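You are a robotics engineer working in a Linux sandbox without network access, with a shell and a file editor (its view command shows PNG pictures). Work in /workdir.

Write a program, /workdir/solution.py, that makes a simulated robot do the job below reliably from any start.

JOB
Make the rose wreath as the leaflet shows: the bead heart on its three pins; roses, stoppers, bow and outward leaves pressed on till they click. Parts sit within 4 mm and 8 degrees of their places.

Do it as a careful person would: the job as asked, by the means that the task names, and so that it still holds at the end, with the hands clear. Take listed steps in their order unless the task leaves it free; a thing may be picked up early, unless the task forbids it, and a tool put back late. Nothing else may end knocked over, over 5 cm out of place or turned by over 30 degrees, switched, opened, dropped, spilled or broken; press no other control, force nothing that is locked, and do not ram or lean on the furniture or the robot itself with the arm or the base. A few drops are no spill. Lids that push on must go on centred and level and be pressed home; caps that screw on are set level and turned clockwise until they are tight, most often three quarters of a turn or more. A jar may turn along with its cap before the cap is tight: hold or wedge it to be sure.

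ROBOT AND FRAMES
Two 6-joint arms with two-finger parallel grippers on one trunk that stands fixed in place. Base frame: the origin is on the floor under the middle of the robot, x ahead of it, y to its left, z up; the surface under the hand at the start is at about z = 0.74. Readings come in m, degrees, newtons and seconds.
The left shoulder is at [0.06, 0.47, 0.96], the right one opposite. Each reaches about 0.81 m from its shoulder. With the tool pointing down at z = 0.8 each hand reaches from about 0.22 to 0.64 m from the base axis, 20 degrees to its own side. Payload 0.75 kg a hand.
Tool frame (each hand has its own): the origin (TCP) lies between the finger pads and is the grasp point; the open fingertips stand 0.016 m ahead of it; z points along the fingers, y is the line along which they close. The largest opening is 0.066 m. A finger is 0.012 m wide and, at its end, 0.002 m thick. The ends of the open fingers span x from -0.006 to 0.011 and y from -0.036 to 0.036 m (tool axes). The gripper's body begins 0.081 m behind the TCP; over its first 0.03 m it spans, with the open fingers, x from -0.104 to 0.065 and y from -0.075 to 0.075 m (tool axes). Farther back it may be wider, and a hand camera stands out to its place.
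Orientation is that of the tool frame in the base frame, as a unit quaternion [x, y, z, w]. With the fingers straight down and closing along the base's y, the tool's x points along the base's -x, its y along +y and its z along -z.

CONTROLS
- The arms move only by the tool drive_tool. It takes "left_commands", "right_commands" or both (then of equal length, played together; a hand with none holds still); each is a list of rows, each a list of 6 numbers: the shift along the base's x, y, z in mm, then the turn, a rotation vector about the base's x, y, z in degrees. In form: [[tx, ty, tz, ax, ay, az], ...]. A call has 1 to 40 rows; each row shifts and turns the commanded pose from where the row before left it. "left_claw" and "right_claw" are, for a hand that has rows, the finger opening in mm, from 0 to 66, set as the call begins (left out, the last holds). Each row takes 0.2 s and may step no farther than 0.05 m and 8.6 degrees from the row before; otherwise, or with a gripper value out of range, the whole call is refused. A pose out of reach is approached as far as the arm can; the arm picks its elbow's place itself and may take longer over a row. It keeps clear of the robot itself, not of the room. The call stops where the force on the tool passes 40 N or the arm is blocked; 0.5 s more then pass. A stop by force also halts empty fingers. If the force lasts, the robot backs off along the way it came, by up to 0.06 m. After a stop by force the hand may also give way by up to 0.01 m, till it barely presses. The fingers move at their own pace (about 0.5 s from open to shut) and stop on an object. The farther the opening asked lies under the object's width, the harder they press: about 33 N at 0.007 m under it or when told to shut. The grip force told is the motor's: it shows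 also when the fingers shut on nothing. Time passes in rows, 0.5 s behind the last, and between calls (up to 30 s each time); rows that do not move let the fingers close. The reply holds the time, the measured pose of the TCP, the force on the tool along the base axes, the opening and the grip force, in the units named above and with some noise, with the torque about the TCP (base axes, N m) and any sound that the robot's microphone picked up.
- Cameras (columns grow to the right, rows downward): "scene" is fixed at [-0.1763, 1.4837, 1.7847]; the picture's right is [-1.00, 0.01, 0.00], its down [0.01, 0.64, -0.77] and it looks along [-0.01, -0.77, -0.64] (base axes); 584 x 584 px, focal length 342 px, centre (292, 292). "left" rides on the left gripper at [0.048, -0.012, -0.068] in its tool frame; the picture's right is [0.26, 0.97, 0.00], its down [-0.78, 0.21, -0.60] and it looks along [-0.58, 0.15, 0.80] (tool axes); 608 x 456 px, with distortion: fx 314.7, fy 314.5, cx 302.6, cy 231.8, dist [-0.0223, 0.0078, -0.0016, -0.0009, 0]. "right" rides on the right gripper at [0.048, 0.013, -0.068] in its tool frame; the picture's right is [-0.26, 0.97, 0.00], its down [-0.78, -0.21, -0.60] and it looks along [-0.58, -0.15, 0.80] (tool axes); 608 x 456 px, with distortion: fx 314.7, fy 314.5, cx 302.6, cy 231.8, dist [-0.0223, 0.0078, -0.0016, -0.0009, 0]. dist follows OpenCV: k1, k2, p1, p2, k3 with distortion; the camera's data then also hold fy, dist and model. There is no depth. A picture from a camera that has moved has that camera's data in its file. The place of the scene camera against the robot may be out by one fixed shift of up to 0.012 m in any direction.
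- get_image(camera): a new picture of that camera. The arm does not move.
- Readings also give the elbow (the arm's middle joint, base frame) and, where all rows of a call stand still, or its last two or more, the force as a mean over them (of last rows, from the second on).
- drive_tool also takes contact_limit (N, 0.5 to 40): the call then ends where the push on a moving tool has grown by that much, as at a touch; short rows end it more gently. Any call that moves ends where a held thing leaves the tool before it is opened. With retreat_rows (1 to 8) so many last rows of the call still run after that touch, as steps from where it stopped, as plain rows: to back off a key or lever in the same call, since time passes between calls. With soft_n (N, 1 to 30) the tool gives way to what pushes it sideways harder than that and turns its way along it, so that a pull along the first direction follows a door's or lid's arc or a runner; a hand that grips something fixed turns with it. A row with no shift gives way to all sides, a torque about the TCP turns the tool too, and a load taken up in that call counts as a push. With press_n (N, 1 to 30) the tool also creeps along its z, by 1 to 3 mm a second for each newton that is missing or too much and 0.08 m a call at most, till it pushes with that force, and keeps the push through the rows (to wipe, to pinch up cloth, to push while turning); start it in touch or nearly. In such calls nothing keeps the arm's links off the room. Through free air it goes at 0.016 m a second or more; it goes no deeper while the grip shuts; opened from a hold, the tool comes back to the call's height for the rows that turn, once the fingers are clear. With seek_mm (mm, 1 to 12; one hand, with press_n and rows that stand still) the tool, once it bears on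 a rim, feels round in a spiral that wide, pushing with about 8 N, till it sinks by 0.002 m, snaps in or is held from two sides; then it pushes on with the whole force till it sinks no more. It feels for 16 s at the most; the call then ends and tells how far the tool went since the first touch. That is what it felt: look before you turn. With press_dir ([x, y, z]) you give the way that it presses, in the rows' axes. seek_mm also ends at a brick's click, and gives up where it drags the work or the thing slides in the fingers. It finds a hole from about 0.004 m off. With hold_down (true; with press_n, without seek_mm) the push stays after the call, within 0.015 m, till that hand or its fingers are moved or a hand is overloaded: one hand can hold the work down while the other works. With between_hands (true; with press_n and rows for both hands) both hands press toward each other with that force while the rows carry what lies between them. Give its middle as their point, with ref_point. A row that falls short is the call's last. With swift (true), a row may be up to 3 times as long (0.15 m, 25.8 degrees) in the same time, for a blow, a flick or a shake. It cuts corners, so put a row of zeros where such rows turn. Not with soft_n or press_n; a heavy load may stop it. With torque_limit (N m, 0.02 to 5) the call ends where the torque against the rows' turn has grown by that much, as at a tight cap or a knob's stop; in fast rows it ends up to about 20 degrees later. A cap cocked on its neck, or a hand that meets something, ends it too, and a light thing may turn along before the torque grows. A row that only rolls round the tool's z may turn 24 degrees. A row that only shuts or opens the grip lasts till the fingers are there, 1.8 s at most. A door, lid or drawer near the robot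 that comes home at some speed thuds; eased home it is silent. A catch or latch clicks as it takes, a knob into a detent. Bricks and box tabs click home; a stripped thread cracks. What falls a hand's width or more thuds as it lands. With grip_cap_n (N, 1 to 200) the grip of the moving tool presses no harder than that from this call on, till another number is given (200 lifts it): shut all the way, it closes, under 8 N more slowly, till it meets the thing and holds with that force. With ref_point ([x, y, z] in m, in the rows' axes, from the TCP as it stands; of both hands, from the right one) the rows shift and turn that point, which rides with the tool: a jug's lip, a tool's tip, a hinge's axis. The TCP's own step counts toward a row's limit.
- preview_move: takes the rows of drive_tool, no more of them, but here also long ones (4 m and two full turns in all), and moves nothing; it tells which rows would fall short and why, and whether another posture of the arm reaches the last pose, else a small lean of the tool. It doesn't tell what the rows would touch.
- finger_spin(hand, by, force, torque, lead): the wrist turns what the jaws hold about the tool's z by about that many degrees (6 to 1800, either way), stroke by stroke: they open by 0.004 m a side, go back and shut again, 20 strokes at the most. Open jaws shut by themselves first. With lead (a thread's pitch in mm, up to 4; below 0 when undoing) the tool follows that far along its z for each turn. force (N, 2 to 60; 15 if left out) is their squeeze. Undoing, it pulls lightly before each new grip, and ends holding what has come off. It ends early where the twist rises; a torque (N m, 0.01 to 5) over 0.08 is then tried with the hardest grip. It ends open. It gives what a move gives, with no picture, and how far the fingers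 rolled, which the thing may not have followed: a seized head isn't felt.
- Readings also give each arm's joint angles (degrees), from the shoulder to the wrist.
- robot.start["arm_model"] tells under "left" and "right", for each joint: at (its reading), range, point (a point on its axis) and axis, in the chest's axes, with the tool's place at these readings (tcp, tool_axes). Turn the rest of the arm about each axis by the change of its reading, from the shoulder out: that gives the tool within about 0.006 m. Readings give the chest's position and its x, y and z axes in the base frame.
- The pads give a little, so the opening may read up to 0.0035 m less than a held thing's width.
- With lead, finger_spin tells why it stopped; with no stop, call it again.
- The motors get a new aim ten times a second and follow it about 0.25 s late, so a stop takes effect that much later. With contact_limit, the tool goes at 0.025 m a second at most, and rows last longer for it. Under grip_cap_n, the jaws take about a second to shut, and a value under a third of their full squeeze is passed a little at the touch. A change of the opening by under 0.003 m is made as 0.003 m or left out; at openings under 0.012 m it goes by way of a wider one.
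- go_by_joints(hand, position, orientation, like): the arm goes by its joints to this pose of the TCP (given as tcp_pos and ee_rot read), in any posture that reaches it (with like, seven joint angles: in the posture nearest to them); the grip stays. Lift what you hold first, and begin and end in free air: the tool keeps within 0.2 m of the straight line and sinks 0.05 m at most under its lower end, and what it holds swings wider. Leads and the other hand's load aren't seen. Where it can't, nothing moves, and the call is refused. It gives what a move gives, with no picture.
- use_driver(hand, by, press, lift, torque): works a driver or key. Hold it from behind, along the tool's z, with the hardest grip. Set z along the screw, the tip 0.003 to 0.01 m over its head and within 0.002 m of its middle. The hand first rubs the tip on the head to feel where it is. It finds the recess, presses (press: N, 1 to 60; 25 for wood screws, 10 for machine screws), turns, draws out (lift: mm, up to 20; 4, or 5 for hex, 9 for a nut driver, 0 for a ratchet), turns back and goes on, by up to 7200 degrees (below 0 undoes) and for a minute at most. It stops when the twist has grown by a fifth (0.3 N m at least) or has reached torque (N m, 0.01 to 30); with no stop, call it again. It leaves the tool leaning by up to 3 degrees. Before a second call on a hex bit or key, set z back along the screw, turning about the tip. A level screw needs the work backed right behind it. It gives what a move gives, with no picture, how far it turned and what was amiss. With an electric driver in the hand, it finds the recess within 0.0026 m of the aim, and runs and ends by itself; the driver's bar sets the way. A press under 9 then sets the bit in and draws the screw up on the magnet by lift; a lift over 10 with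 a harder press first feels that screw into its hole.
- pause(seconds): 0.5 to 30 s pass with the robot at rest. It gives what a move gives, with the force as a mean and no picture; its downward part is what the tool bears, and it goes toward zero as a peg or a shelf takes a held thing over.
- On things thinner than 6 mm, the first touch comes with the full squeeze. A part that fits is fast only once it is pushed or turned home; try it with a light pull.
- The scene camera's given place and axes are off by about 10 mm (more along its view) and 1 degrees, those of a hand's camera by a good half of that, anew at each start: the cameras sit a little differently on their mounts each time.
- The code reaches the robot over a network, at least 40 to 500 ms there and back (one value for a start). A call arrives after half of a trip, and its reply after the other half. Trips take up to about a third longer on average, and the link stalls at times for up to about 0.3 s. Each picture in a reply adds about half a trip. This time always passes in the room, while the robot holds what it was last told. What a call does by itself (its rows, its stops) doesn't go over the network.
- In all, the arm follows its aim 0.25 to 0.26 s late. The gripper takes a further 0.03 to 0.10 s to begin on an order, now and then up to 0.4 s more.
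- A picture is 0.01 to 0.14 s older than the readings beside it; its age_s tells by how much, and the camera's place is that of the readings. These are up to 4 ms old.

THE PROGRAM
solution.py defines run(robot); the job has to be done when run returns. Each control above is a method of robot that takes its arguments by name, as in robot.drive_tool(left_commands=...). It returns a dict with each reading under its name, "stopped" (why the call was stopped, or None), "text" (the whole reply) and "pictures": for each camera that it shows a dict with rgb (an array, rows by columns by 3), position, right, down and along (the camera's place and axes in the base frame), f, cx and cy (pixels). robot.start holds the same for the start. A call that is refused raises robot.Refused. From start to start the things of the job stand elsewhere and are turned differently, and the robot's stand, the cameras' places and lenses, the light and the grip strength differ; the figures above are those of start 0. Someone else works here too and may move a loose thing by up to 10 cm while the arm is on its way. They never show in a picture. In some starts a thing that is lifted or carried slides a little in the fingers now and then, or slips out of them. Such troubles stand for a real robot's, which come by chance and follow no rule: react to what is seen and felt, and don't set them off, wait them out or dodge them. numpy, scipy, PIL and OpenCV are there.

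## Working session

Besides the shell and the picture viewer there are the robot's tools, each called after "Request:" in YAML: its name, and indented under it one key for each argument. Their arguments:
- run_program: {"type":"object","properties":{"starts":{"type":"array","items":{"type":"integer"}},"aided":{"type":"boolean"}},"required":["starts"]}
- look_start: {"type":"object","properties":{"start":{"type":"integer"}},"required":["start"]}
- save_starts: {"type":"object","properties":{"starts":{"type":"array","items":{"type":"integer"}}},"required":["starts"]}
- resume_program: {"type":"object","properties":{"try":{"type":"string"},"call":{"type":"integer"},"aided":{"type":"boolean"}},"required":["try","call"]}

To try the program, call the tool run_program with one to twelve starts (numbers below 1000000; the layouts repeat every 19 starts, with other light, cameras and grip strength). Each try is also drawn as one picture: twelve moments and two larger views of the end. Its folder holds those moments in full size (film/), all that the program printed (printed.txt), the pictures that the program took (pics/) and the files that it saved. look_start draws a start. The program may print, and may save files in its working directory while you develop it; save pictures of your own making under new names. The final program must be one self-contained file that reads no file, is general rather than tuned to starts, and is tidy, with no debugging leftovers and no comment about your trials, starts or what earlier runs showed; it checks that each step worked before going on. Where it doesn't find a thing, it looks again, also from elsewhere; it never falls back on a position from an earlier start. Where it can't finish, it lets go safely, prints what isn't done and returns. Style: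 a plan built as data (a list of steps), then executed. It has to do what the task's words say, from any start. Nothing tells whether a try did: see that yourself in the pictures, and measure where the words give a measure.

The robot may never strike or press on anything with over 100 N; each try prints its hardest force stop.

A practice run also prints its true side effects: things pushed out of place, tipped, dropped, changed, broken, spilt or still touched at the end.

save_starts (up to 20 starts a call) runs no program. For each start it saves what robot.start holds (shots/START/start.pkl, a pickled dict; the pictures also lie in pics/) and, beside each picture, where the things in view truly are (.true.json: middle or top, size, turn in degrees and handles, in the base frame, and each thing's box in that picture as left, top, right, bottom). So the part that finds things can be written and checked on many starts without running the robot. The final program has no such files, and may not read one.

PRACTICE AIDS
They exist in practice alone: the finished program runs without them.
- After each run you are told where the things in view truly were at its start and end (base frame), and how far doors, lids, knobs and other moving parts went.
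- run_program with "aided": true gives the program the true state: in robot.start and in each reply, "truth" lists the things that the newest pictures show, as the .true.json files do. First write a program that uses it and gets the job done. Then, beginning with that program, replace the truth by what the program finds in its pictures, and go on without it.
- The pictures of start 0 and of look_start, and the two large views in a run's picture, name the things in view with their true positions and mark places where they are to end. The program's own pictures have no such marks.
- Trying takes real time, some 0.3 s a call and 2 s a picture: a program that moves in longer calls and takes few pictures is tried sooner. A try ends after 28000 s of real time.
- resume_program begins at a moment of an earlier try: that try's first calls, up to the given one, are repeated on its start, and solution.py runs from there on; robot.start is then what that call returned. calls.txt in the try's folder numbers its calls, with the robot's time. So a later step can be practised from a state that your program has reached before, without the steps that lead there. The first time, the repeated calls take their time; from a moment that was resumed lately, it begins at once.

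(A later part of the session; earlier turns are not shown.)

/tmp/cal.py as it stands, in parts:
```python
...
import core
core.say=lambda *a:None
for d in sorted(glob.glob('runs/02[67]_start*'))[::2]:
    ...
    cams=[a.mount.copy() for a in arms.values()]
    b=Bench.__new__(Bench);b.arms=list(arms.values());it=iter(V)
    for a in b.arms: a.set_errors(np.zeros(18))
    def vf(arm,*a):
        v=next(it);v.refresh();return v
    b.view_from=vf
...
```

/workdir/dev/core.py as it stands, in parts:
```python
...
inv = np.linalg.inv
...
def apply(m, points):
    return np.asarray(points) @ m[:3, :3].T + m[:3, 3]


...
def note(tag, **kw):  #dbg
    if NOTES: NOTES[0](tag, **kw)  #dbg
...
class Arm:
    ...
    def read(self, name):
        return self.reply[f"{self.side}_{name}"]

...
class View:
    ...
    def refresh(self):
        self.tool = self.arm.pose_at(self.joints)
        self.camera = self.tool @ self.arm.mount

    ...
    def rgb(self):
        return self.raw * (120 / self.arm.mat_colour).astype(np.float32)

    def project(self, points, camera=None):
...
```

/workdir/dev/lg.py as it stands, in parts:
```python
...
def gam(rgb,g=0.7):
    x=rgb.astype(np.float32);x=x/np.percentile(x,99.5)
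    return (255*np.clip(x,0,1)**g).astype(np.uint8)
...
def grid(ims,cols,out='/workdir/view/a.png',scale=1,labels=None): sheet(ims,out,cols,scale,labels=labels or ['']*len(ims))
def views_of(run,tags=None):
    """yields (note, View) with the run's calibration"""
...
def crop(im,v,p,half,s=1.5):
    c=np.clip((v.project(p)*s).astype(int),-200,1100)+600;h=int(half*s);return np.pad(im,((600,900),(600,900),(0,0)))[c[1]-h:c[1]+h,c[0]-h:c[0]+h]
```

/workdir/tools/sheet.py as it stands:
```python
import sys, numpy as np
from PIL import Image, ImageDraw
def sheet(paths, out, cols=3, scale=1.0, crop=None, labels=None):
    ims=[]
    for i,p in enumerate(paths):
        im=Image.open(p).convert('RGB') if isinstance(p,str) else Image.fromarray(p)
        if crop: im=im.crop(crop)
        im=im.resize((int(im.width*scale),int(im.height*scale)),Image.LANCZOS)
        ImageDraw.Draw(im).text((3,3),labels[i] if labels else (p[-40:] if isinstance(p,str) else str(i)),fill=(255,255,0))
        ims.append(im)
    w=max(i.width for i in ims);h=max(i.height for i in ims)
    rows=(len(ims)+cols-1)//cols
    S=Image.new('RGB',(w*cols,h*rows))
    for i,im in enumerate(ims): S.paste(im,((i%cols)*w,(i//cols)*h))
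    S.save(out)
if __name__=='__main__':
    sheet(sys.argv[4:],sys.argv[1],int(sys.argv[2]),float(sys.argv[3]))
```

```bash
cd /workdir; sed -n 331,660p src/j_job.py; cat src/p_plan.py dev/final.py
```

```text
            view.hide(self.cover(view, self.others(part)))
        pose, score = lying(views, part.kind, point)
        say("EXAMINE", part.kind, point[:2] * 1e3, len(views), "tilt", np.degrees(np.arccos(pose[2, 2])), "score", score, "call", self.robot.n)  #dbg
        if score < 0.35:
            raise Trouble(f"what was taken for a {part.kind} is none")
        if part.kind == "stopper":
            pose = lying_stopper(views, apply(pose, (0, 0, 0.0095)))
            say("   stopper", np.degrees(np.arccos(pose[2, 2])), np.degrees(np.arctan2(pose[1, 0], pose[0, 0])))  #dbg
        part.pose = level(*apply(pose, (0, 0, 0.8 * part.grasp.height))[:2], TABLE, 0)
        self.clutter = [post for post in self.clutter if norm(part.middle[:2] - post[:2]) > 0.045]
        return pose

    def righting(self, part, pose):
        """The best way to turn a part from this pose toward upright, or else to bring it where that can be done.

        Returns the arm, and its tool's poses for taking the part and for letting it go."""
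        tilt, axis = np.arccos(pose[2, 2]), np.arctan2(pose[1, 0], pose[0, 0])
        point = np.maximum(apply(pose, (0, 0, part.grasp.height)), (-np.inf, -np.inf, TABLE + 0.0115))
        ways, any_ways = (inv(pose) @ [pinching(point, axis + rad(side), rad(lean)) for side in sides
                                       for lean in range(-54, 55, 6)] for sides in ((90, -90), range(0, 360, 15)))
        takes = pose @ turns(24 if tilt > rad(170) else 1)[:, None] @ ways
        obstacles, options = self.obstacles(part), []
        cost_of = functools.partial(self.effort, opening=part.grasp.opening, obstacles=obstacles)
        spots = (self.free_spots(part.kind, obstacles, DECK_EDGE + 0.09)[::3, None] @ turns(12)).reshape(-1, 1, 4, 4)
        if len(spots):
            turned, moved = (spots @ resting(part.kind, rot_x(end)) for end in (max(tilt - rad(100), 0), tilt))
            turning = {arm: cost_of(arm, turned @ ways) for arm in self.arms}
            moving = {arm: cost_of(arm, moved @ ways) for arm in self.arms}
            onward = RELAY_COST + np.min([(moving[arm] + turning[arm].min(0)).min(1) for arm in self.arms], 0)
            for arm in self.arms:
                take = cost_of(arm, takes)
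                for ends, costs in ((turned, turning[arm]), (moved, moving[arm] + onward[:, None])):
                    i, way = np.unravel_index((take.min(0) + costs).argmin(), costs.shape)
                    options.append((take[:, way].min() + costs[i, way], arm, takes[take[:, way].argmin(), way],
                                    ends[i, 0] @ ways[way]))
                take = cost_of(arm, pose @ any_ways)  # just to move the part, the fingers may close on it askew
                puts = moved[:, 0] @ any_ways[take.argmin()]
                costs = 2 * RELAY_COST + take.min() + cost_of(arm, puts) + onward
                options.append((costs.min(), arm, pose @ any_ways[take.argmin()], puts[costs.argmin()]))
        cost, *best = min(options, key=lambda option: option[0], default=[np.inf])
        say("   righting", [round(o[0], 1) for o in options], [np.degrees(np.arccos(-m[2, 2])).round() for m in best[1:]], [(m[:2, 3] * 1e3).round().tolist() for m in best[1:]])  #dbg
        if not np.isfinite(cost):
            raise Trouble(f"the {part.kind} has tipped over where no hand can right it")
        return best

    def stand_up(self, part):
        """Make sure that a part stands upright, or turn it that way. From upside down that takes two turns."""
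        pose = self.examine(part)
        part.sure = pose[2, 2] > 0.99
        if not part.sure:
            arm, take, put = self.righting(part, pose)
            self.travel(arm, hover(take), claw=part.grasp.opening)
            self.take(arm, part, take).clear_deck()
            self.travel(arm, raised(put, 0.04), hang=0.05)
            arm.glide(raised(put, 0.012), 0.01)
            arm.glide(raised(put, 0.002), 0.005, rest=3)
            part.pose = level(*apply(arm.pose, PINCH)[:2], TABLE, 0)
            self.let_go(arm, part.grasp.opening)

    # -- pressing on

    def lookout(self, held, seat, height):
        """Where to hold a part above its seat, so that the camera sees the seat past the part and the fingers."""
        arm, view = held.arm, held.first_view
        covered = view.cover(held.pieces, view.tool @ held.grip) | view.fingers
        room = cv2.distanceTransform(np.pad(1 - covered, 1), cv2.DIST_L2, 3)

        def merit(pose):
            pixel = view.project([raised(seat, 0.01)[:3, 3]], pose @ inv(held.grip) @ arm.mount)
            aside = norm((pose - seat)[:2, 3]) / height
            return min(sample(room, pixel)[0], 50) - 30 * aside - 1e4 * held.under_deck(pose)

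        shifts = height * np.array(list(itertools.product(np.linspace(-0.6, 0.6, 9), np.linspace(-0.6, 0.6, 9), [1])))
        return max((arm.eased(shifted(seat, shift) @ inv(held.grip), 26) @ held.grip for shift in shifts), key=merit)

    def call_helper(self, arm, point, lean, far):
        """Bring the other hand's camera to bear on a point, while this arm stays where it is."""
        helper, = set(self.arms) - {arm}
        self.busy = set()
        self.view_from(helper, point, lean=lean, far=far, shoot=False)
        self.busy.add(arm)
        return helper

    def present(self, held):
        """Hold a sprig out to the other hand's camera, to read which way its leaves point."""
        arm, side = held.arm, np.sign(held.arm.shoulder[1])
        self.travel(arm, tool_pose((0.36, 0.04 * side, 0.9), rad(-80) * side, rad(27)), hang=held.hang, rest=3)
        helper = self.call_helper(arm, apply(held.pose, (0.02, 0, 0)), 20, 0.28)
        note("presented", kind=held.part.kind, grip=held.first_grip, tool=arm.pose)  #dbg
        view = held.seen_by(helper)
        held.read_roll(view, arm.pose, PRESENTING)
        held.grip = held.rolled

    def press_on(self, held, step):
        arm, part, search = held.arm, held.part, Search()
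        opening = part.grasp.width + SPARE_OPENING
        if held.masked:
            self.present(held)
        for _ in range(3):
            slot = inv(self.form) @ self.best_pose(held, self.form @ step.slot, opening)
            self.aim = arm, self.form @ slot @ inv(held.grip)
            views = [self.carry(held, self.lookout(held, self.form @ slot, step.peg + gap)) for gap in (0.1, 0.038)]
            if not self.locate_form(views, slot, part):
                raise Trouble("the form is no longer where it was")
            if self.thread(held, self.form @ slot, step.peg, search):
                stage("in", held, self.form @ slot)  #dbg
                self.press(held, self.form @ slot)
                stage("pressed", held, self.form @ slot)  #dbg
            arm.relax()
            if "snap" in arm.sounds:
                part.slot = slot
                if is_round(part.kind):
                    self.draw_home(held)
                self.let_go(arm, opening)
                if not is_round(part.kind):
                    self.check_direction(arm, part)
                return
        raise Trouble(f"the {part.kind} did not go on its peg")

    def draw_home(self, held):
        """Pressing makes the form creep. Draw it toward its home by the part that has just clicked on."""
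        arm, start = held.arm, held.pose
        back = (self.form_home @ held.part.slot - start)[:3, 3] * (1, 1, 0)
        if norm(back) > 0.004:
            goal = shifted(arm.pose, back * (min(norm(back), 0.012) + 0.004) / norm(back))
            if arm.margin(goal) > 0.15:
                arm.glide(goal, 0.004, rest=3)
                self.form = shifted(self.form, (held.pose - start)[:3, 3] * (1, 1, 0))
                say("   drawn", back * 1e3, (held.pose - start)[:3, 3] * 1e3)  #dbg

    def check_direction(self, arm, part):
        """See which way a part points on its peg. Once it has clicked it no longer turns, so a flaw is only noted."""
        arm.send([], claw=0.066)
        note("left", kind=part.kind, slot=part.slot)  #dbg
        view = arm.look()
        self.locate_form([view], part.slot)
        seat = self.place_of(part)
        view.hide(self.cover(view, self.others(part)))
        result = fit([Sight(view, part.look.pieces, part.look.mix)], seat, PRESSING)
        turn = np.degrees(abs(yaw_of(inv(result.pose) @ seat)))
        say("   points", turn, (result.pose - seat)[:3, 3] * 1e3, "q", result.quality, result.seen)  #dbg
        if turn > 8 and result.quality > 0.45:
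            self.flaws.append(f"a {part.kind} points {turn:.0f} degrees off")

    def thread(self, held, seat, peg, search):
        """Dab a part on the peg till its socket takes it. Peg is the height of the peg's top over the seat."""
        arm, mouth = held.arm, held.grip[:3, 3]
        tool = seat @ inv(held.grip)
        arm.sounds = ""
        arm.glide(raised(tool, peg + 0.016), 0.008)
        for dab in range(6):
            aim = shifted(tool, search.aim())
            arm.nudge(raised(aim, peg + 0.006), mouth, trust=0 if dab else 1)
            show("near", held, seat)  #dbg
            if norm((apply(arm.pose, mouth) - apply(aim, mouth))[:2]) > 0.003:
                arm.nudge(raised(aim, peg + 0.005), mouth)
                show("near", held, seat)  #dbg
            arm.nudge(raised(aim, peg - 0.008), mouth, rest=3, trust=0.5)
            show("in", held, seat)  #dbg
            for least in (-np.inf, 0.0028):  # the joints' friction may hold back a part that has begun to enter
                if least < peg - (held.pose - seat)[2, 3] < 0.005:
                    arm.send([arm.sent + arm.load(mouth, 2.5)], rest=3)
                    show("more" if least < 0 else "again", held, seat)  #dbg
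            held.feel()
            miss = (held.pose - seat)[:3, 3]
            if miss[2] < peg - 0.005:
                return True
            if miss[2] > peg + 0.005:
                arm.relax()
                raise Trouble(f"the {held.part.kind} meets something above its peg")
            search.missed(miss)
        return False

    def press(self, held, seat):
        """Push a threaded part down, harder and harder, till it clicks."""
        arm, mouth = held.arm, held.grip[:3, 3]
        drops = np.linspace(0, (held.pose - seat)[2, 3], 5)[1:]
        arm.follow([arm.steer(raised(arm.pose, -drop), mouth) for drop in drops], trust=0)
        show("down", held, seat)  #dbg
        stage("down", held, seat)  #dbg
        base = arm.sent
        for force in range(4, 36, 4):
            if "snap" in arm.sounds or arm.send(np.linspace(arm.sent, base + arm.load(mouth, force), 3)[1:], rest=3):
                break
            show(f"press {force}", held, seat)  #dbg

    # -- the bead heart

    def watch(self, held, helper):
        """Measure both the heart and the form in a picture of the other hand. Returns how far off the eyelets are."""
        note("watch", grip=held.grip, tool=held.arm.pose, form=self.form)  #dbg
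        view = held.seen_by(helper)
        sights, pivot = [Sight(view, BEADS, (0, 0.5, 0.5))], held.pose @ inv(held.first_grip) @ frame(pos=PINCH)
        result = fit(sights, held.pose, CARRYING, pivot=pivot)
        if result.quality < 0.5:
            starts = [pivot @ twist((0, 0, 0, *rad(turn))) @ inv(pivot) @ held.pose
                      for turn in itertools.product((0, 8, -8), (0, 10, -10), (0, 4, -4))]
            result = best_fit(fit(sights, start, CARRYING, pivot=pivot) for start in starts)
        grip = inv(held.arm.pose) @ result.pose
        say("   watch", (grip - held.first_grip)[:3, 3] * 1e3, np.degrees(turn_between(held.first_grip, grip)), "q", result.quality, result.seen)  #dbg
        if result.quality < 0.35:
            raise Trouble("the bead heart is not where the hand should hold it")
        held.grip = grip
        if held.tilt > rad(7):
            raise Trouble("the bead heart tips in the fingers")
        view.hide(held.cover(view))
        if not self.locate_form([view], np.eye(4), held.part):
            raise Trouble("the form is no longer where it was")
        say("     seen", self.eyelet_misses(held) * 1e3)  #dbg
        return self.eyelet_misses(held)

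    def eyelet_misses(self, held):
        return apply(held.pose, EYELETS) - apply(raised(self.form, RIM), EYELETS)

    def lay_heart(self, held, step):
        arm, part = held.arm, held.part

        def lower(height, trust):
            goal = raised(self.form @ step.slot, height) @ inv(held.grip)
            arm.nudge(goal, apply(held.grip, EYELETS.mean(0)), rest=3, trust=trust)
            say("     lower", height * 1e3, self.eyelet_misses(held) * 1e3, arm.reply.get(arm.side + "_mean force"))  #dbg
            held.feel()

        arm.glide(raised(arm.pose, 0.06), 0.012, rest=3)
        note("lifted", grip=held.grip)  #dbg
        if held.check(arm.look()) < 0.45 or held.tilt > rad(4):
            raise Trouble("the bead heart tips in the fingers")
        self.travel(arm, raised(self.form @ step.slot, 0.07) @ inv(held.grip), hang=held.hang + 0.03, rest=3)
        held.feel()
        self.aim = arm, self.form @ step.slot @ inv(held.grip)
        helper = self.call_helper(arm, apply(self.form, (0.01, 0.03 * np.sign(arm.shoulder[1]), 0.03)), 8, 0.29)
        self.watch(held, helper)
        for _ in range(8):
            arm.glide(raised(self.form @ step.slot, 0.045) @ inv(held.grip), 0.008)
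            lower(step.peg + 0.012, 1)
            self.watch(held, helper)
            for _ in range(4):
                lower(step.peg + 0.006, 0.6)
                if norm(self.eyelet_misses(held)[:, :2], axis=1).max() < 0.002:
                    break
            lower(step.peg - 0.009, 0.5)
            misses = self.watch(held, helper)
            if norm(misses[:, :2], axis=1).max() < 0.004 and misses[:, 2].max() < step.peg - 0.003:
                lower(0.002, 0)
                part.pose, part.slot = held.pose, step.slot
                self.let_go(arm, part.grasp.width + SPARE_OPENING)
                held.grip = inv(arm.pose) @ part.pose
                misses = self.watch(held, helper)
                if norm(misses[:, :2], axis=1).max() > 0.004 or misses[:, 2].max() > 0.006:
                    part.pose, part.slot = held.pose, None
                return
            arm.relax()
        raise Trouble("the bead heart did not go on its pins")

    # -- a whole step

    def attempt(self, step):
        """Make one move toward a step."""
        loose = [part for part in self.parts if part.kind == step.kind and part.slot is None]
        if loose and not any(part.sure for part in loose):
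            self.part = loose[0]
            self.stand_up(self.part)
            return
        move = self.choose(step, [part for part in loose if part.sure])
        say(step.kind, step.slot[:2, 3] * 1e3, move.arm.side, "from", move.part.pose[:2, 3] * 1e3, "cost", move.cost, "lean", np.degrees(np.arccos(-move.tool[2, 2])), "via", None if move.spot is None else move.spot[:2, 3] * 1e3, "call", self.robot.n)  #dbg
        self.part = move.part
        held = self.pick(move.arm, move.part, move.tool)
        if held is None:
            return
        if move.spot is not None:
            self.set_down(held, move.spot)
        elif step.kind == "bead heart":
            self.lay_heart(held, step)
        else:
            self.press_on(held, step)

    def free_hands(self):
        """Put back what is held, open the fingers and lift them."""
        held = self.held
        if held and held.there:
            arm, tool = held.arm, held.first_view.tool
            with contextlib.suppress(Trouble):
                self.travel(arm, raised(tool, 0.03), hang=held.hang + 0.03)
                arm.glide(raised(tool, 0.002), 0.008, rest=3)
        for arm in self.busy | ({held.arm} if held else set()):
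            self.let_go(arm, arm.read("grip_width") + 0.008)

    def do(self, step):
        """Bring one part to its place, whatever goes wrong on the way. Returns whether that worked."""
        for _ in range(14):
            self.part = self.aim = None
            try:
                if self.stale:
                    self.survey()
                    self.stale = False
                self.attempt(step)
            except FAULTS as trouble:
                print(f"{step.kind}: {trouble}")
                if not isinstance(trouble, Trouble): import traceback; say(traceback.format_exc())  #dbg
                say("TROUBLE", str(trouble), "call", self.robot.n, [(a.reply["stopped"], a.sounds, a.read("grip_width"), a.pose[:3, 3].round(3).tolist()) for a in self.busy])  #dbg
                if self.aim and (not self.held or self.held.there):
                    self.bad_aims.append(self.aim)
                self.doubts += filter(None, [self.part])
                self.free_hands()
                self.stale = True
            if any(distance(part.slot, step.slot) < 0.001 for part in self.placed):
                return True
        return False


def show(tag, held, seat):  #dbg
    arm = held.arm; say("    ", tag, (held.pose - seat)[:3, 3] * 1e3, "rot", np.degrees(turn_between(seat, held.pose)).round(1), "F", np.round(arm.reply.get(arm.side + "_mean force") or 0, 1), arm.sounds)  #dbg
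def stage(tag, held, seat):  #dbg
    if held.part.kind == "leaf sprig": note("stage", stage=tag, kind=held.part.kind, grip=held.grip, seat=seat); View(held.arm, held.arm.robot.get_image(camera=held.arm.side)["pictures"][held.arm.side])  #dbg
# ---------------------------------------------------------------- the plan

def steps(kind, places, seat, top, yaws=itertools.repeat(0)):
    """The steps for parts of a kind: where on the form they go, at what height, and on pegs that end at what height."""
    return [Step(kind, level(x, y, seat, rad(yaw)), top - seat) for (x, y), yaw in zip(places, yaws)]


PLAN = (steps("red rose", RED_PEGS, PAD, ROSE_PEG_TOP)
        + steps("cream rose", CREAM_PEGS, PAD, ROSE_PEG_TOP)
        + steps("pink rose", PINK_PEGS[::-1], PAD, ROSE_PEG_TOP)
        + steps("bead heart", [(0, 0)], RIM, PIN_TOP)
        + steps("stopper", PINS, RIM + 0.0035, PIN_TOP)
        + steps("leaf sprig", LEAF_PEGS, RIM, RIM_PEG_TOP, [23, -23, 101.6, -101.6])
        + steps("bow", [BOW_PEG], RIM, RIM_PEG_TOP))


def run(robot):
    worker, left = Worker(robot), list(PLAN)
    WORKERS.append(worker)  #dbg
    try:
        worker.calibrate()
        while left and worker.do(left[0]):
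            left.pop(0)
    except FAULTS as trouble:
        print(trouble)
    for arm in list(worker.busy):
        with contextlib.suppress(Trouble):
            worker.park(arm)
    undone = [f"{count} x {kind}" for kind, count in Counter(step.kind for step in left).items()] + worker.flaws
    print("Not done: " + ", ".join(undone) if undone else "The wreath is finished.")
WORKERS = []  #dbg
import glob,re
src=''
for p in sorted(glob.glob('/workdir/src/[a-y]_*.py')):
    lines=[l for l in open(p).read().split('\n') if not l.rstrip().endswith('#dbg')]
    src+='\n'.join(lines).strip('\n')+'\n\n\n'
open('/workdir/dev/final_out.py','w').write(src.rstrip('\n')+'\n')
```

```bash
cd /workdir; python3 - <<'E'
s=open('/tmp/cal.py').read()
s=s.replace("it=iter(V)","it={a:iter([v for v in V if v.arm is a]) for a in b.arms}").replace("v=next(it);v.refresh();return v","v=next(it[arm],None)\n        if v: v.refresh()\n        return v").replace("core.say=lambda *a:None","core.say=(lambda *a:None) if len(sys.argv)<2 else core.say")
open('/tmp/cal.py','w').write(s)
E
python3 /tmp/cal.py v | cut -c1-150 | head -12
```

```text
calib left 0 [] 0.0 [0.0, 0.0, 0.0] [0.0, 0.0, 0.0, 0.0, 0.0, 0.0, 0.0, 0.0, 0.0]
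026_start69 NONE
calib left 0 [] 0.0 [0.0, 0.0, 0.0] [0.0, 0.0, 0.0, 0.0, 0.0, 0.0, 0.0, 0.0, 0.0]
026_start77 NONE
calib left 0 [] 0.0 [0.0, 0.0, 0.0] [0.0, 0.0, 0.0, 0.0, 0.0, 0.0, 0.0, 0.0, 0.0]
026_start80 NONE
calib left 0 [] 0.0 [0.0, 0.0, 0.0] [0.0, 0.0, 0.0, 0.0, 0.0, 0.0, 0.0, 0.0, 0.0]
026_start82 NONE
calib left 0 [] 0.0 [0.0, 0.0, 0.0] [0.0, 0.0, 0.0, 0.0, 0.0, 0.0, 0.0, 0.0, 0.0]
026_start84 NONE
calib left 0 [] 0.0 [0.0, 0.0, 0.0] [0.0, 0.0, 0.0, 0.0, 0.0, 0.0, 0.0, 0.0, 0.0]
026_start86 NONE
```

```bash
cd /workdir; sed -i 's/for a in b.arms: a.set_errors(np.zeros(18))/for a in b.arms: a.set_errors(np.zeros(18));a.reply=log[0][2]/' /tmp/cal.py; python3 /tmp/cal.py | cut -c1-190
```

```text
026_start69 18 views 18 pegs 211 mis [0.26 0.35] d mm [[0.1, -0.2, 0.7], [-0.3, -0.9, -1.0]]
026_start77 18 views 18 pegs 221 mis [0.2  0.43] d mm [[0.2, 0.1, -0.7], [-0.2, 0.1, 0.1]]
026_start80 18 views 18 pegs 220 mis [0.26 0.45] d mm [[0.2, 0.2, 1.5], [0.3, -0.2, 0.9]]
026_start82 18 views 18 pegs 219 mis [0.28 0.51] d mm [[0.3, 0.2, 0.6], [-0.3, -0.3, 0.1]]
026_start84 NONE
026_start86 18 views 18 pegs 218 mis [0.23 0.39] d mm [[0.2, 0.2, -0.6], [0.0, -0.4, -0.0]]
027_start62 26 views 17 pegs 204 mis [0.22 0.46] d mm [[-0.1, 0.1, 0.9], [0.1, 0.1, 0.1]]
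027_start82 18 views 18 pegs 219 mis [0.31 0.43] d mm [[-0.0, 0.0, 0.1], [0.0, 0.0, 0.0]]
027_start88 18 views 17 pegs 208 mis [0.21 0.4 ] d mm [[0.0, -0.0, 0.0], [-0.0, 0.0, 0.0]]
027_start90 26 views 18 pegs 205 mis [0.2 0.4] d mm [[0.0, 0.0, 0.3], [0.0, 0.0, 0.1]]
027_start92 18 views 18 pegs 221 mis [0.25 0.38] d mm [[-0.0, 0.0, 0.1], [-0.0, 0.0, -0.0]]
027_start94 22 views 18 pegs 211 mis [0.21 0.37] d mm [[-0.1, 0.0, -0.1], [0.0, -0.0, -0.0]]
```

```bash
cd /workdir; head -8 runs/026_start84/out.txt | cut -c1-170; sed "s/for d in sorted.*/for d in ['runs\/026_start84']:/" /tmp/cal.py > /tmp/cal2.py; python3 /tmp/cal2.py v | cut -c1-170
```

```text
form guess 5.61 10
calib left 9 [0.37, 0.37, 0.38] 1.14 [2.19, -2.88, -4.42] [-0.01, 0.46, 0.3, -0.0, 0.15, -0.52, 1.47, -2.25, -0.65]
calib right 17 [0.36, 0.37, 0.38] 1.52 [-7.03, 5.14, 8.85] [-0.24, 0.02, -0.12, 0.17, 0.06, -0.07, -3.19, 1.16, -4.35]
   form [0.12, 0.11] -0.83 q 0.9 838
   strays cream rose [(np.float32(0.27), [362.0, -238.0]), (np.float32(0.268), [354.0, -172.0]), (np.float32(0.009), [792.0, -314.0]), (np.float32(0.0), [330.0, -540.0]),
survey {'red rose': [[484, -186], [592, -372]], 'cream rose': [[488, -282], [362, -238, '?'], [354, -172, '?']], 'pink rose': [[600, -156], [280, -354], [598, -70], [352,
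red rose [30.0, 27.0] right from [592.0, -372.0] cost 2.05 lean 22.0 via None call 118
   inspect [0.95, 0.0] 0.71 176
calib left 9 [0.36, 0.39, 0.4] 1.3 [2.51, -1.81, -3.71] [-0.01, 0.43, 0.28, -0.0, 0.19, -0.56, 1.49, -2.25, -0.44]
calib right 14 [0.36, 0.39, 0.4] 1.51 [-6.36, 4.85, 9.06] [-0.15, 0.05, -0.09, 0.22, 0.33, -0.1, -3.05, 1.02, -3.99]
026_start84 NONE
```

```bash
cd /workdir; sed -i 's/\[-20:\]/[-18:]/' /tmp/cal2.py; python3 /tmp/cal2.py v | cut -c1-170; cat /tmp/leaf2.py; python3 - <<'E'
import sys;sys.path.insert(0,'/workdir/dev')
from lg import *
V,arms,form=views_of('027_start82',('stage',))
ims=[];
for v in V:
    s=v.note['seat'];sl=inv(form)@s
    im=cv2.resize(gam(v.rgb),None,fx=1.5,fy=1.5,interpolation=cv2.INTER_CUBIC)
    ims.append(crop(im,v,apply(s,(0.015,0,0.01)),130))
print(len(ims))
grid(ims[:6],3)
E
```

```text
calib left 9 [0.36, 0.39, 0.4] 1.3 [2.51, -1.81, -3.71] [-0.01, 0.43, 0.28, -0.0, 0.19, -0.56, 1.49, -2.25, -0.44]
calib right 17 [0.39, 0.39, 0.45] 1.52 [-6.09, 4.3, 9.14] [-0.22, 0.11, -0.04, 0.16, 0.17, -0.06, -3.09, 1.04, -4.19]
026_start84 26 views 17 pegs 203 mis [0.24 0.45] d mm [[0.1, 0.2, -0.2], [0.1, -0.3, 0.3]]
import sys;sys.path.insert(0,'/workdir/dev')
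from lg import *
import re
num=lambda l:[float(x) for x in re.findall(r'-?\d+\.\d+',l)]
rows=[]
for run in [os.path.basename(d) for d in sorted(glob.glob('/workdir/runs/02[2-6]_start*'))]:
    try: vs,arms,form=views_of(run,['final'])
    except Exception as e: continue
    if not vs: continue
    form=vs[0].note['form']
    T=open(f'/workdir/runs/{run}/out.txt').read()
    blocks=re.split(r'\n(?=(?:red rose|cream rose|pink rose|stopper|leaf sprig|bow|bead heart) \[)',T)[1:]
    for kind,slot in vs[0].note['slots']:
        if kind!='leaf sprig' or slot is None: continue
        errs=[]
        for v in vs:
            f=fit([Sight(v,FORM,LOOKS['form'].mix)],form,np.array([0.003,0.003,1e-5,1e-4,1e-4,0.01]),(8,5,3,3)).pose
            r=fit([Sight(v,SPRIG,LOOKS[kind].mix)],f@slot,PRESSING)
            if r.quality>0.7 and r.seen>25: errs.append(np.degrees(yaw_of(inv(f@slot)@r.pose)))
        key='leaf sprig [%.1f, %.1f]'%tuple(slot[:2,3]*1e3)
        b=[b for b in blocks if b.startswith(key) and '   points' in b]
        if not b or not errs: continue
        L=b[-1].split('\n');m=re.match(r'.* (\[.*?\]) (left|right) from (\[.*?\]) cost ([\d.]+) lean ([\d.]+)',L[0])
        rolls=[(num(l)[0],'[' in l) for l in L if l.startswith('   roll')]
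        shut=[num(l) for l in L if l.startswith('   shut')][0]
        pts=[num(l) for l in L if l.startswith('   points')][0]
        moves=np.array([num(l)[:6] for l in L if 'rot [' in l])
        rows.append(dict(run=run,slot=m[1],arm=m[2],lean=float(m[5]),err=np.median(errs),errs=errs,pts=pts[0],rolls=rolls,shut=shut,moves=moves,masked=any(r[1] for r in rolls)))
pickle.dump(rows,open('/tmp/leafrows.pkl','wb'))
for r in rows:
    if r['masked']: print(r['run'][:3],r['run'][9:],r['slot'],r['arm'][0],r['lean'],'err %.1f'%r['err'],'pts',r['pts'],'roll',r['rolls'][-1][0],'shut q',r['shut'][6],'turn',r['shut'][5],'g',r['shut'][8],'grip',r['shut'][9:12],len(r['moves']))
e=np.array([r['err'] for r in rows if not r['masked']]);print(len(e),e.mean(),e.std(),abs(e).max())
e=np.array([r['err'] for r in rows if r['masked']]);print(len(e),e.mean(),e.std(),abs(e).max())
12
```

View /workdir/view/a.png

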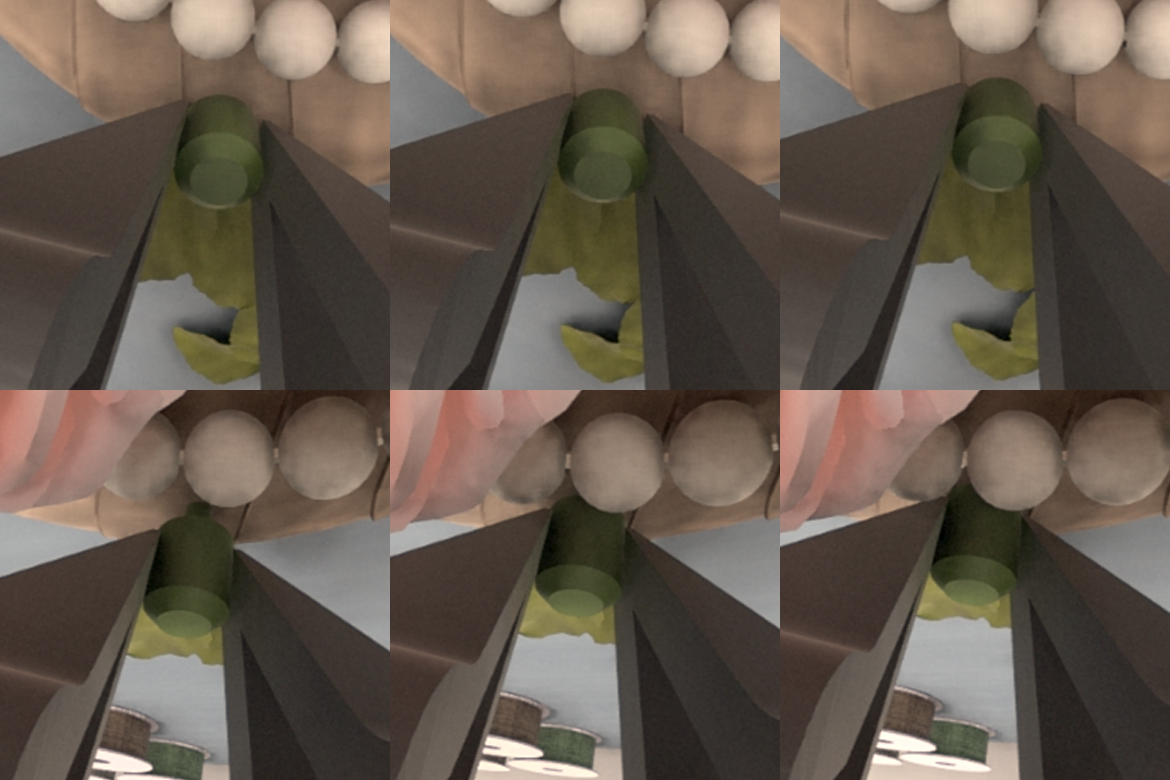

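```bash
cd /workdir; cat > /tmp/st.py <<'E'
import sys;sys.path.insert(0,'/workdir/dev')
from lg import *
ims=[];labs=[]
for run in sys.argv[1:]:
    V,arms,form=views_of(run,('stage','carried','shut'))
    V=[v for v in V if v.note['kind']=='leaf sprig']
    idx=[i for i,v in enumerate(V) if v.note.get('stage')=='in' and (inv(v.note['grip'])@v.arm.mount)[0,3]<-0.058]
    for i in idx[:1]:
        c=V[i].project(apply(V[i].tool@V[i].note['grip'],(0.01,0,0.012))).astype(int)
        for v in V[i-3:i+3]:
            im=gam(v.rgb[c[1]-35:c[1]+55,c[0]-40:c[0]+40],0.6);ims.append(cv2.resize(im,None,fx=3.6,fy=3.6,interpolation=cv2.INTER_CUBIC));labs.append(run[9:]+' '+v.note.get('stage',v.note['tag'])+' w%.1f'%(v.opening*1e3))
grid(ims,6,labels=labs)
E
python3 /tmp/st.py 027_start82 027_start62 027_start90 027_start94; awk '/^leaf sprig \[140.7, -97.9\]/,/points/' runs/027_start82/out.txt | cut -c1-200
```

```text
leaf sprig [140.7, -97.9] left from [549.08, 504.53] cost 9.53 lean 0.0 via [244.0, 148.0] call 625
   inspect [-0.43, 0.31] 0.95 97
   at [-1.41, -0.46, -0.9] 1 
   shut [-0.31, 0.08, 0.12] [0.14, -0.02, -1.29] 0.86 w 10.9 g 33.5 grip [1.74, 0.38, 20.64]
   roll -0.13 0.89
   held [-0.08, -0.33, 0.49] [-0.0, -0.0, 0.13] q 0.83 0.87 30 w 10.9
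   set [-1.34, -0.29, 0.41]
leaf sprig [140.7, -97.9] left from [242.66, 147.71] cost 6.38 lean 27.0 via None call 642
   inspect [-0.64, -0.98] 0.94 102
   at [-0.21, -0.15, 1.33] 1 
   shut [-2.68, 0.41, 0.11] [0.01, 0.06, 3.13] 0.77 w 10.9 g 33.0 grip [6.45, 0.47, 22.35]
   roll -1.57 [0.25, 0.46, 0.72, 0.82, 0.87, 0.8, 0.72, 0.61, 0.56, 0.49]
   held [-0.03, -0.36, 0.27] [0.71, 0.01, 1.4] q 0.79 0.84 29 w 10.9
   held [-0.03, -0.35, 0.3] [0.71, 0.01, 1.4] q 0.78 0.82 29 w 10.9
   form [0.37, -0.52] -0.47 q 0.84 123
     near [-1.02, 1.05, 19.87] rot [-0.3, -0.3, 0.1] F [-1.3, 1.0, 1.2] 
     in [0.35, -0.01, 7.87] rot [-0.5, -0.6, -0.4] F [-1.4, 0.8, 1.8] 
     down [0.64, -0.36, 1.98] rot [-0.6, -0.8, -0.4] F [-2.2, 1.5, 2.5] 
     press 4 [0.9, -0.17, 1.21] rot [-0.7, -0.8, -0.3] F [0.8, -1.9, 5.9] 
     press 8 [-0.24, 0.94, -0.22] rot [-0.6, -0.2, -0.1] F [0.9, -1.9, 8.8] snap
   form [-2.91, 2.42] -0.53 q 0.73 24
   points 4.75 [1.7, -0.77, 0.15] q 0.92 94
```

View /workdir/view/a.png

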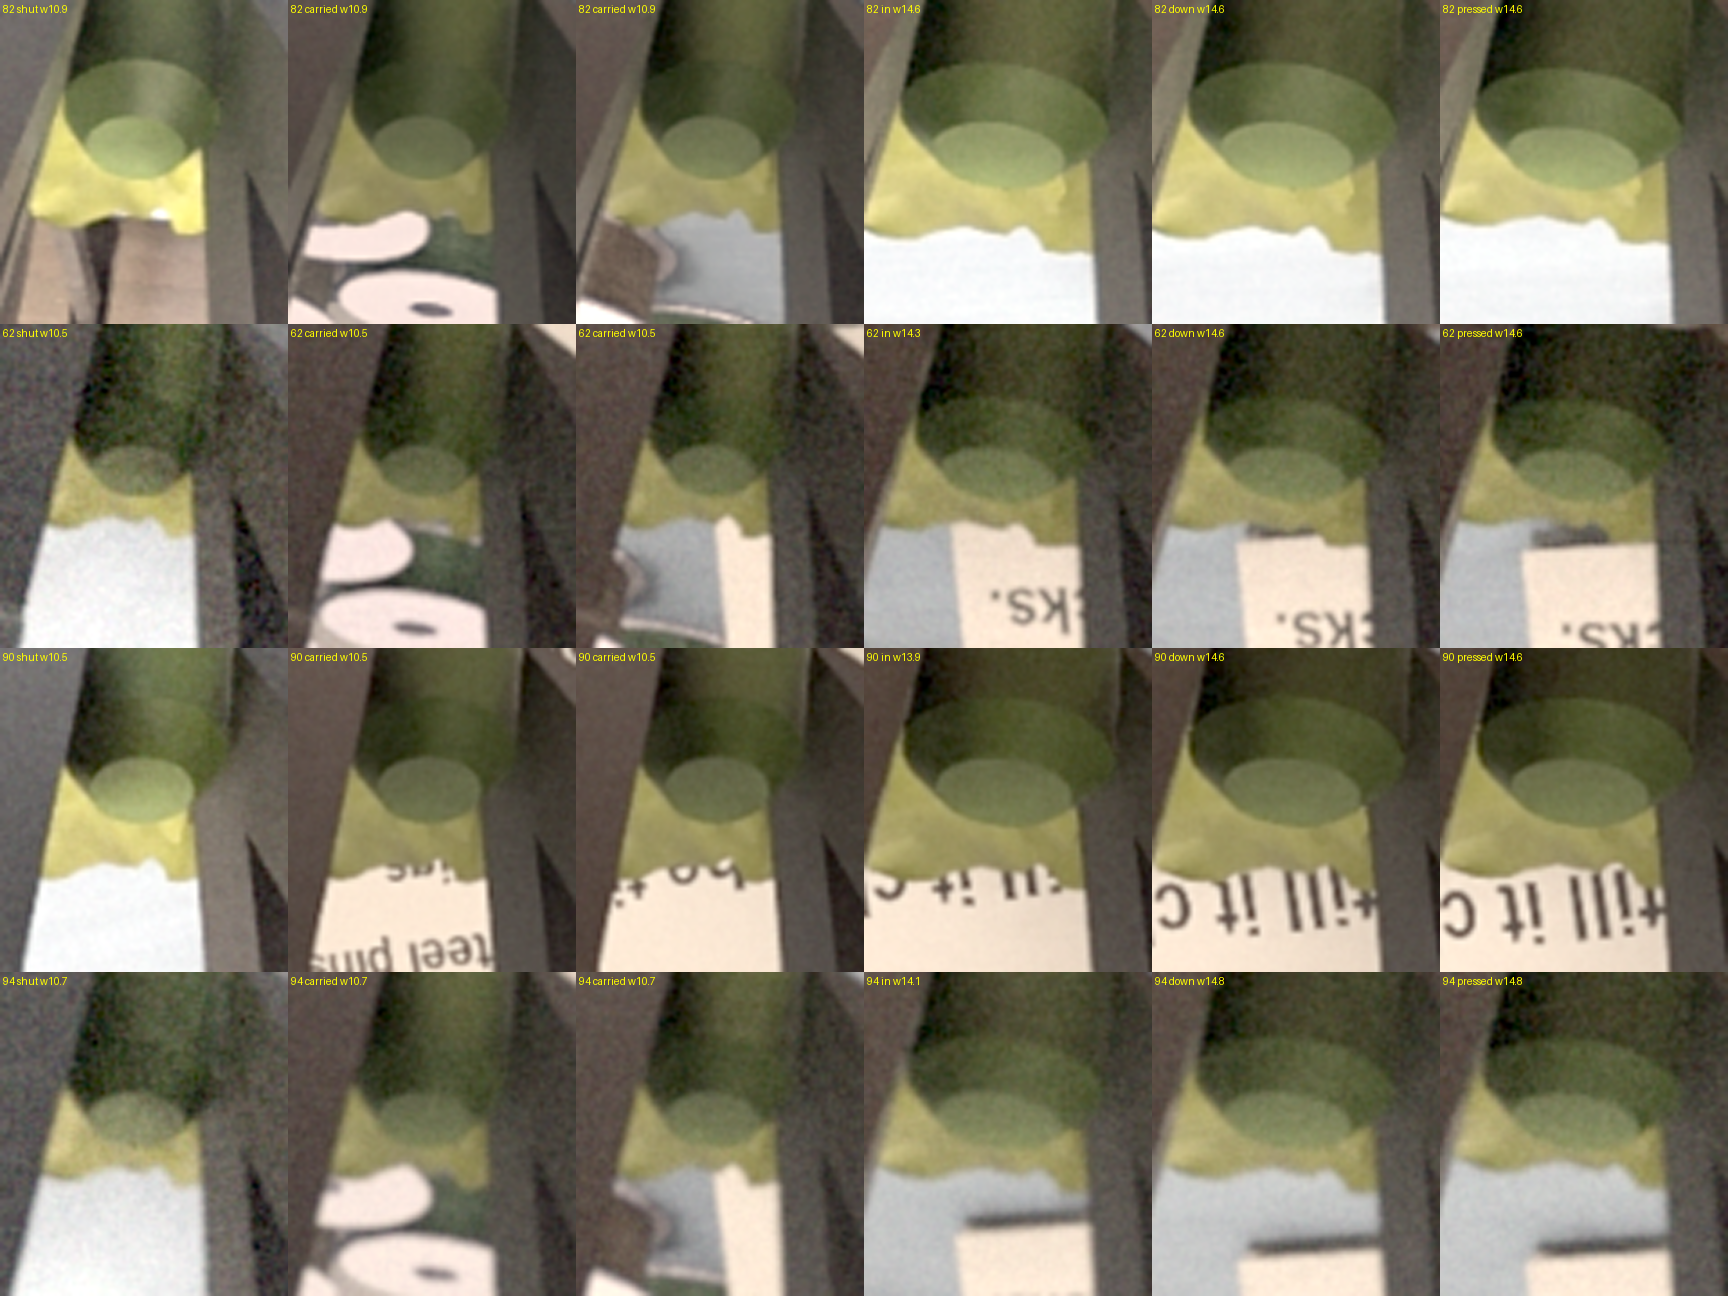

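```bash
cd /workdir; sed -i 's/02\[2-6\]_start/02[2-7]_start/' /tmp/leaf2.py; python3 /tmp/leaf2.py | cut -c1-130
```

```text
022 43 [140.7, 97.9] l 16.0 err -1.3 pts 0.83 roll -5.76 shut q 0.72 turn -2.43 g 32.9 grip [4.63, 0.38, 21.48] 9
022 43 [140.7, -97.9] l 27.0 err -6.6 pts 5.44 roll 9.25 shut q 0.85 turn 0.72 g 33.4 grip [6.64, 0.83, 21.85] 4
022 43 [39.3, -150.1] l 22.0 err 1.5 pts 0.59 roll 8.06 shut q 0.69 turn -1.78 g 33.0 grip [7.33, 0.67, 20.01] 4
022 52 [39.3, 150.1] l 16.0 err 1.2 pts 1.94 roll -2.06 shut q 0.65 turn -0.56 g 32.9 grip [3.26, 0.19, 21.65] 3
022 52 [140.7, 97.9] l 16.0 err 0.1 pts 0.56 roll -0.16 shut q 0.88 turn 0.74 g 32.9 grip [4.37, 0.14, 21.24] 4
022 52 [140.7, -97.9] l 27.0 err -2.0 pts 0.95 roll -2.47 shut q 0.85 turn 1.59 g 32.7 grip [6.71, 0.17, 21.28] 4
022 54 [140.7, -97.9] l 27.0 err -1.6 pts 0.42 roll 1.51 shut q 0.8 turn 0.95 g 31.9 grip [4.6, 0.29, 21.37] 5
022 54 [140.7, 97.9] l 16.0 err 0.6 pts 0.92 roll -1.25 shut q 0.73 turn -4.63 g 32.0 grip [3.81, -0.01, 22.99] 8
022 54 [39.3, -150.1] l 27.0 err 0.9 pts 0.4 roll 6.22 shut q 0.89 turn -1.77 g 32.2 grip [8.62, 0.15, 20.42] 6
023 20 [140.7, 97.9] l 16.0 err -1.4 pts 0.77 roll 4.01 shut q 0.84 turn 0.99 g 29.0 grip [4.36, 0.3, 21.74] 4
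023 26 [140.7, 97.9] l 16.0 err -1.2 pts 0.03 roll 0.24 shut q 0.79 turn 0.28 g 33.2 grip [6.22, 0.56, 21.77] 4
023 26 [140.7, -97.9] l 27.0 err -2.0 pts 1.07 roll 4.82 shut q 0.75 turn 2.22 g 33.4 grip [6.5, 0.47, 21.08] 6
023 41 [140.7, -97.9] l 27.0 err -1.0 pts 0.09 roll -5.42 shut q 0.72 turn 0.26 g 25.2 grip [5.93, 0.38, 21.85] 8
023 41 [140.7, 97.9] l 16.0 err 0.4 pts 0.67 roll -2.98 shut q 0.88 turn 1.92 g 25.0 grip [6.34, 0.27, 21.99] 5
023 43 [140.7, 97.9] l 16.0 err -0.4 pts 0.18 roll -3.12 shut q 0.72 turn -1.94 g 33.4 grip [4.09, 0.58, 21.41] 4
023 43 [140.7, -97.9] l 27.0 err -2.6 pts 2.09 roll 10.56 shut q 0.83 turn -0.46 g 32.8 grip [7.9, 0.55, 21.61] 4
024 56 [140.7, -97.9] l 27.0 err -2.1 pts 0.93 roll 1.99 shut q 0.91 turn 1.03 g 27.4 grip [7.63, 0.57, 20.86] 5
024 58 [140.7, 97.9] l 16.0 err -1.1 pts 1.12 roll -0.67 shut q 0.84 turn 0.24 g 33.0 grip [4.51, 0.16, 22.2] 4
024 58 [140.7, -97.9] r 8.0 err -0.8 pts 0.53 roll -2.97 shut q 0.68 turn 0.75 g 33.2 grip [3.06, -0.36, 22.36] 6
024 59 [140.7, -97.9] l 22.0 err -2.6 pts 1.06 roll 2.17 shut q 0.86 turn -0.19 g 32.7 grip [6.57, 0.16, 21.73] 4
024 60 [140.7, -97.9] l 27.0 err -2.5 pts 3.68 roll 4.01 shut q 0.59 turn 0.63 g 28.7 grip [6.72, 0.18, 20.99] 5
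024 61 [140.7, -97.9] l 27.0 err -1.1 pts 0.25 roll 2.38 shut q 0.77 turn 0.42 g 31.1 grip [7.72, 0.2, 19.64] 4
024 62 [140.7, -97.9] l 27.0 err -5.2 pts 5.44 roll 0.78 shut q 0.5 turn 1.59 g 33.0 grip [6.42, 0.15, 21.19] 6
024 63 [140.7, -97.9] l 27.0 err -1.4 pts 1.23 roll 0.7 shut q 0.8 turn 1.62 g 26.5 grip [6.67, 0.23, 21.19] 6
024 64 [140.7, -97.9] l 27.0 err -1.9 pts 0.75 roll -1.37 shut q 0.72 turn -2.05 g 30.0 grip [6.23, 0.55, 20.99] 4
024 65 [140.7, -97.9] l 27.0 err -1.1 pts 1.24 roll 2.03 shut q 0.66 turn -2.73 g 31.0 grip [6.34, -0.33, 20.98] 5
024 66 [140.7, -97.9] l 27.0 err -1.3 pts 2.48 roll 1.63 shut q 0.67 turn 2.13 g 33.3 grip [6.36, 0.02, 20.99] 4
024 67 [140.7, -97.9] l 27.0 err -2.0 pts 1.68 roll 1.25 shut q 0.83 turn 2.92 g 33.1 grip [5.88, 0.1, 20.93] 7
025 57 [140.7, -97.9] l 8.0 err -1.4 pts 1.52 roll 0.24 shut q 0.61 turn -0.52 g 24.7 grip [3.24, 0.09, 22.15] 14
025 68 [140.7, -97.9] l 27.0 err -1.3 pts 2.08 roll 2.25 shut q 0.71 turn 0.43 g 32.4 grip [8.14, 0.2, 21.47] 5
025 70 [140.7, -97.9] l 27.0 err -1.2 pts 1.44 roll 1.4 shut q 0.81 turn 1.56 g 32.6 grip [8.1, 0.3, 21.03] 4
025 71 [140.7, -97.9] l 27.0 err -2.0 pts 1.7 roll 0.99 shut q 0.87 turn 1.23 g 29.4 grip [7.81, -0.04, 21.35] 4
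025 72 [140.7, -97.9] l 27.0 err -0.3 pts 0.1 roll -1.18 shut q 0.86 turn -0.62 g 32.7 grip [9.22, -0.09, 21.05] 4
025 74 [140.7, -97.9] l 27.0 err -1.3 pts 1.6 roll 2.74 shut q 0.71 turn 1.89 g 28.7 grip [5.88, 0.35, 19.14] 5
025 75 [140.7, -97.9] l 27.0 err -0.1 pts 0.09 roll 1.79 shut q 0.48 turn 0.37 g 32.7 grip [5.56, 0.1, 21.79] 4
025 78 [140.7, -97.9] l 22.0 err -2.7 pts 3.04 roll 2.07 shut q 0.85 turn 2.78 g 32.9 grip [4.73, 0.1, 22.36] 6
026 69 [140.7, -97.9] l 27.0 err -1.8 pts 3.27 roll 2.18 shut q 0.88 turn 1.19 g 32.6 grip [9.31, 0.45, 22.2] 6
026 76 [140.7, -97.9] l 8.0 err 0.5 pts 0.85 roll -0.25 shut q 0.54 turn -0.02 g 33.0 grip [3.25, 0.4, 21.93] 5
026 79 [140.7, -97.9] l 27.0 err -0.9 pts 1.97 roll -1.36 shut q 0.78 turn 2.41 g 32.8 grip [6.94, -0.28, 22.17] 5
026 80 [140.7, -97.9] l 27.0 err -0.2 pts 1.53 roll -0.48 shut q 0.74 turn 0.18 g 28.2 grip [8.47, 0.18, 20.18] 4
026 81 [140.7, -97.9] l 27.0 err -6.2 pts 5.19 roll -0.05 shut q 0.57 turn 2.29 g 33.0 grip [6.52, 0.49, 20.42] 5
026 83 [140.7, -97.9] l 27.0 err -7.7 pts 7.38 roll 2.19 shut q 0.33 turn 0.23 g 27.2 grip [8.1, 0.64, 20.17] 4
026 84 [140.7, -97.9] l 27.0 err -0.5 pts 2.8 roll 2.85 shut q 0.68 turn 0.14 g 31.5 grip [7.11, 0.1, 20.3] 4
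026 85 [140.7, -97.9] l 27.0 err -2.1 pts 1.98 roll 3.64 shut q 0.69 turn -1.02 g 32.7 grip [6.08, -0.19, 20.6] 4
026 86 [140.7, -97.9] l 27.0 err -2.6 pts 2.66 roll 1.77 shut q 0.81 turn 1.5 g 33.2 grip [8.39, 0.45, 21.65] 5
026 87 [140.7, -97.9] l 27.0 err 1.9 pts 1.59 roll -0.39 shut q 0.66 turn -0.12 g 32.9 grip [7.14, 0.19, 21.13] 4
027 62 [140.7, -97.9] l 27.0 err -3.4 pts 3.13 roll 1.85 shut q 0.66 turn -0.24 g 32.9 grip [6.79, 0.01, 19.99] 4
027 81 [140.7, -97.9] l 27.0 err -2.0 pts 0.9 roll 1.22 shut q 0.61 turn 1.59 g 32.5 grip [5.76, 0.15, 20.65] 5
027 82 [140.7, -97.9] l 27.0 err -4.3 pts 4.75 roll -1.57 shut q 0.77 turn 3.13 g 33.0 grip [6.45, 0.47, 22.35] 5
027 83 [140.7, -97.9] l 27.0 err -1.7 pts 1.73 roll -0.3 shut q 0.32 turn 0.24 g 27.6 grip [7.45, 0.52, 19.9] 5
027 88 [140.7, -97.9] l 27.0 err -1.3 pts 1.17 roll -3.93 shut q 0.81 turn -1.36 g 31.5 grip [4.79, 0.46, 21.77] 8
027 89 [140.7, -97.9] l 27.0 err 0.1 pts 0.21 roll -0.16 shut q 0.74 turn 0.93 g 32.6 grip [7.89, 0.22, 19.98] 5
027 90 [140.7, -97.9] l 27.0 err -0.1 pts 0.03 roll 0.73 shut q 0.79 turn 1.21 g 33.5 grip [8.9, 0.14, 20.68] 4
027 91 [140.7, -97.9] l 27.0 err -0.3 pts 1.87 roll 4.02 shut q 0.65 turn 0.52 g 31.2 grip [7.78, -0.07, 21.59] 5
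027 92 [39.3, -150.1] r 22.0 err 3.4 pts 2.28 roll -2.24 shut q 0.58 turn -0.77 g 33.1 grip [6.42, 0.22, 21.48] 5
027 92 [140.7, -97.9] r 16.0 err 0.3 pts 0.08 roll -0.77 shut q 0.56 turn -2.37 g 32.3 grip [7.84, -0.0, 21.35] 5
027 92 [140.7, 97.9] l 8.0 err -0.8 pts 0.46 roll 0.48 shut q 0.75 turn -0.18 g 33.1 grip [3.61, 0.12, 21.18] 6
027 94 [140.7, -97.9] l 27.0 err -2.6 pts 2.6 roll 1.85 shut q 0.48 turn 1.32 g 33.1 grip [6.46, 0.34, 21.49] 4
134 -0.21293065217143692 1.6213494775542119 4.575123059041533
58 -1.393485478533349 1.9028680095857822 7.658088875537464
```

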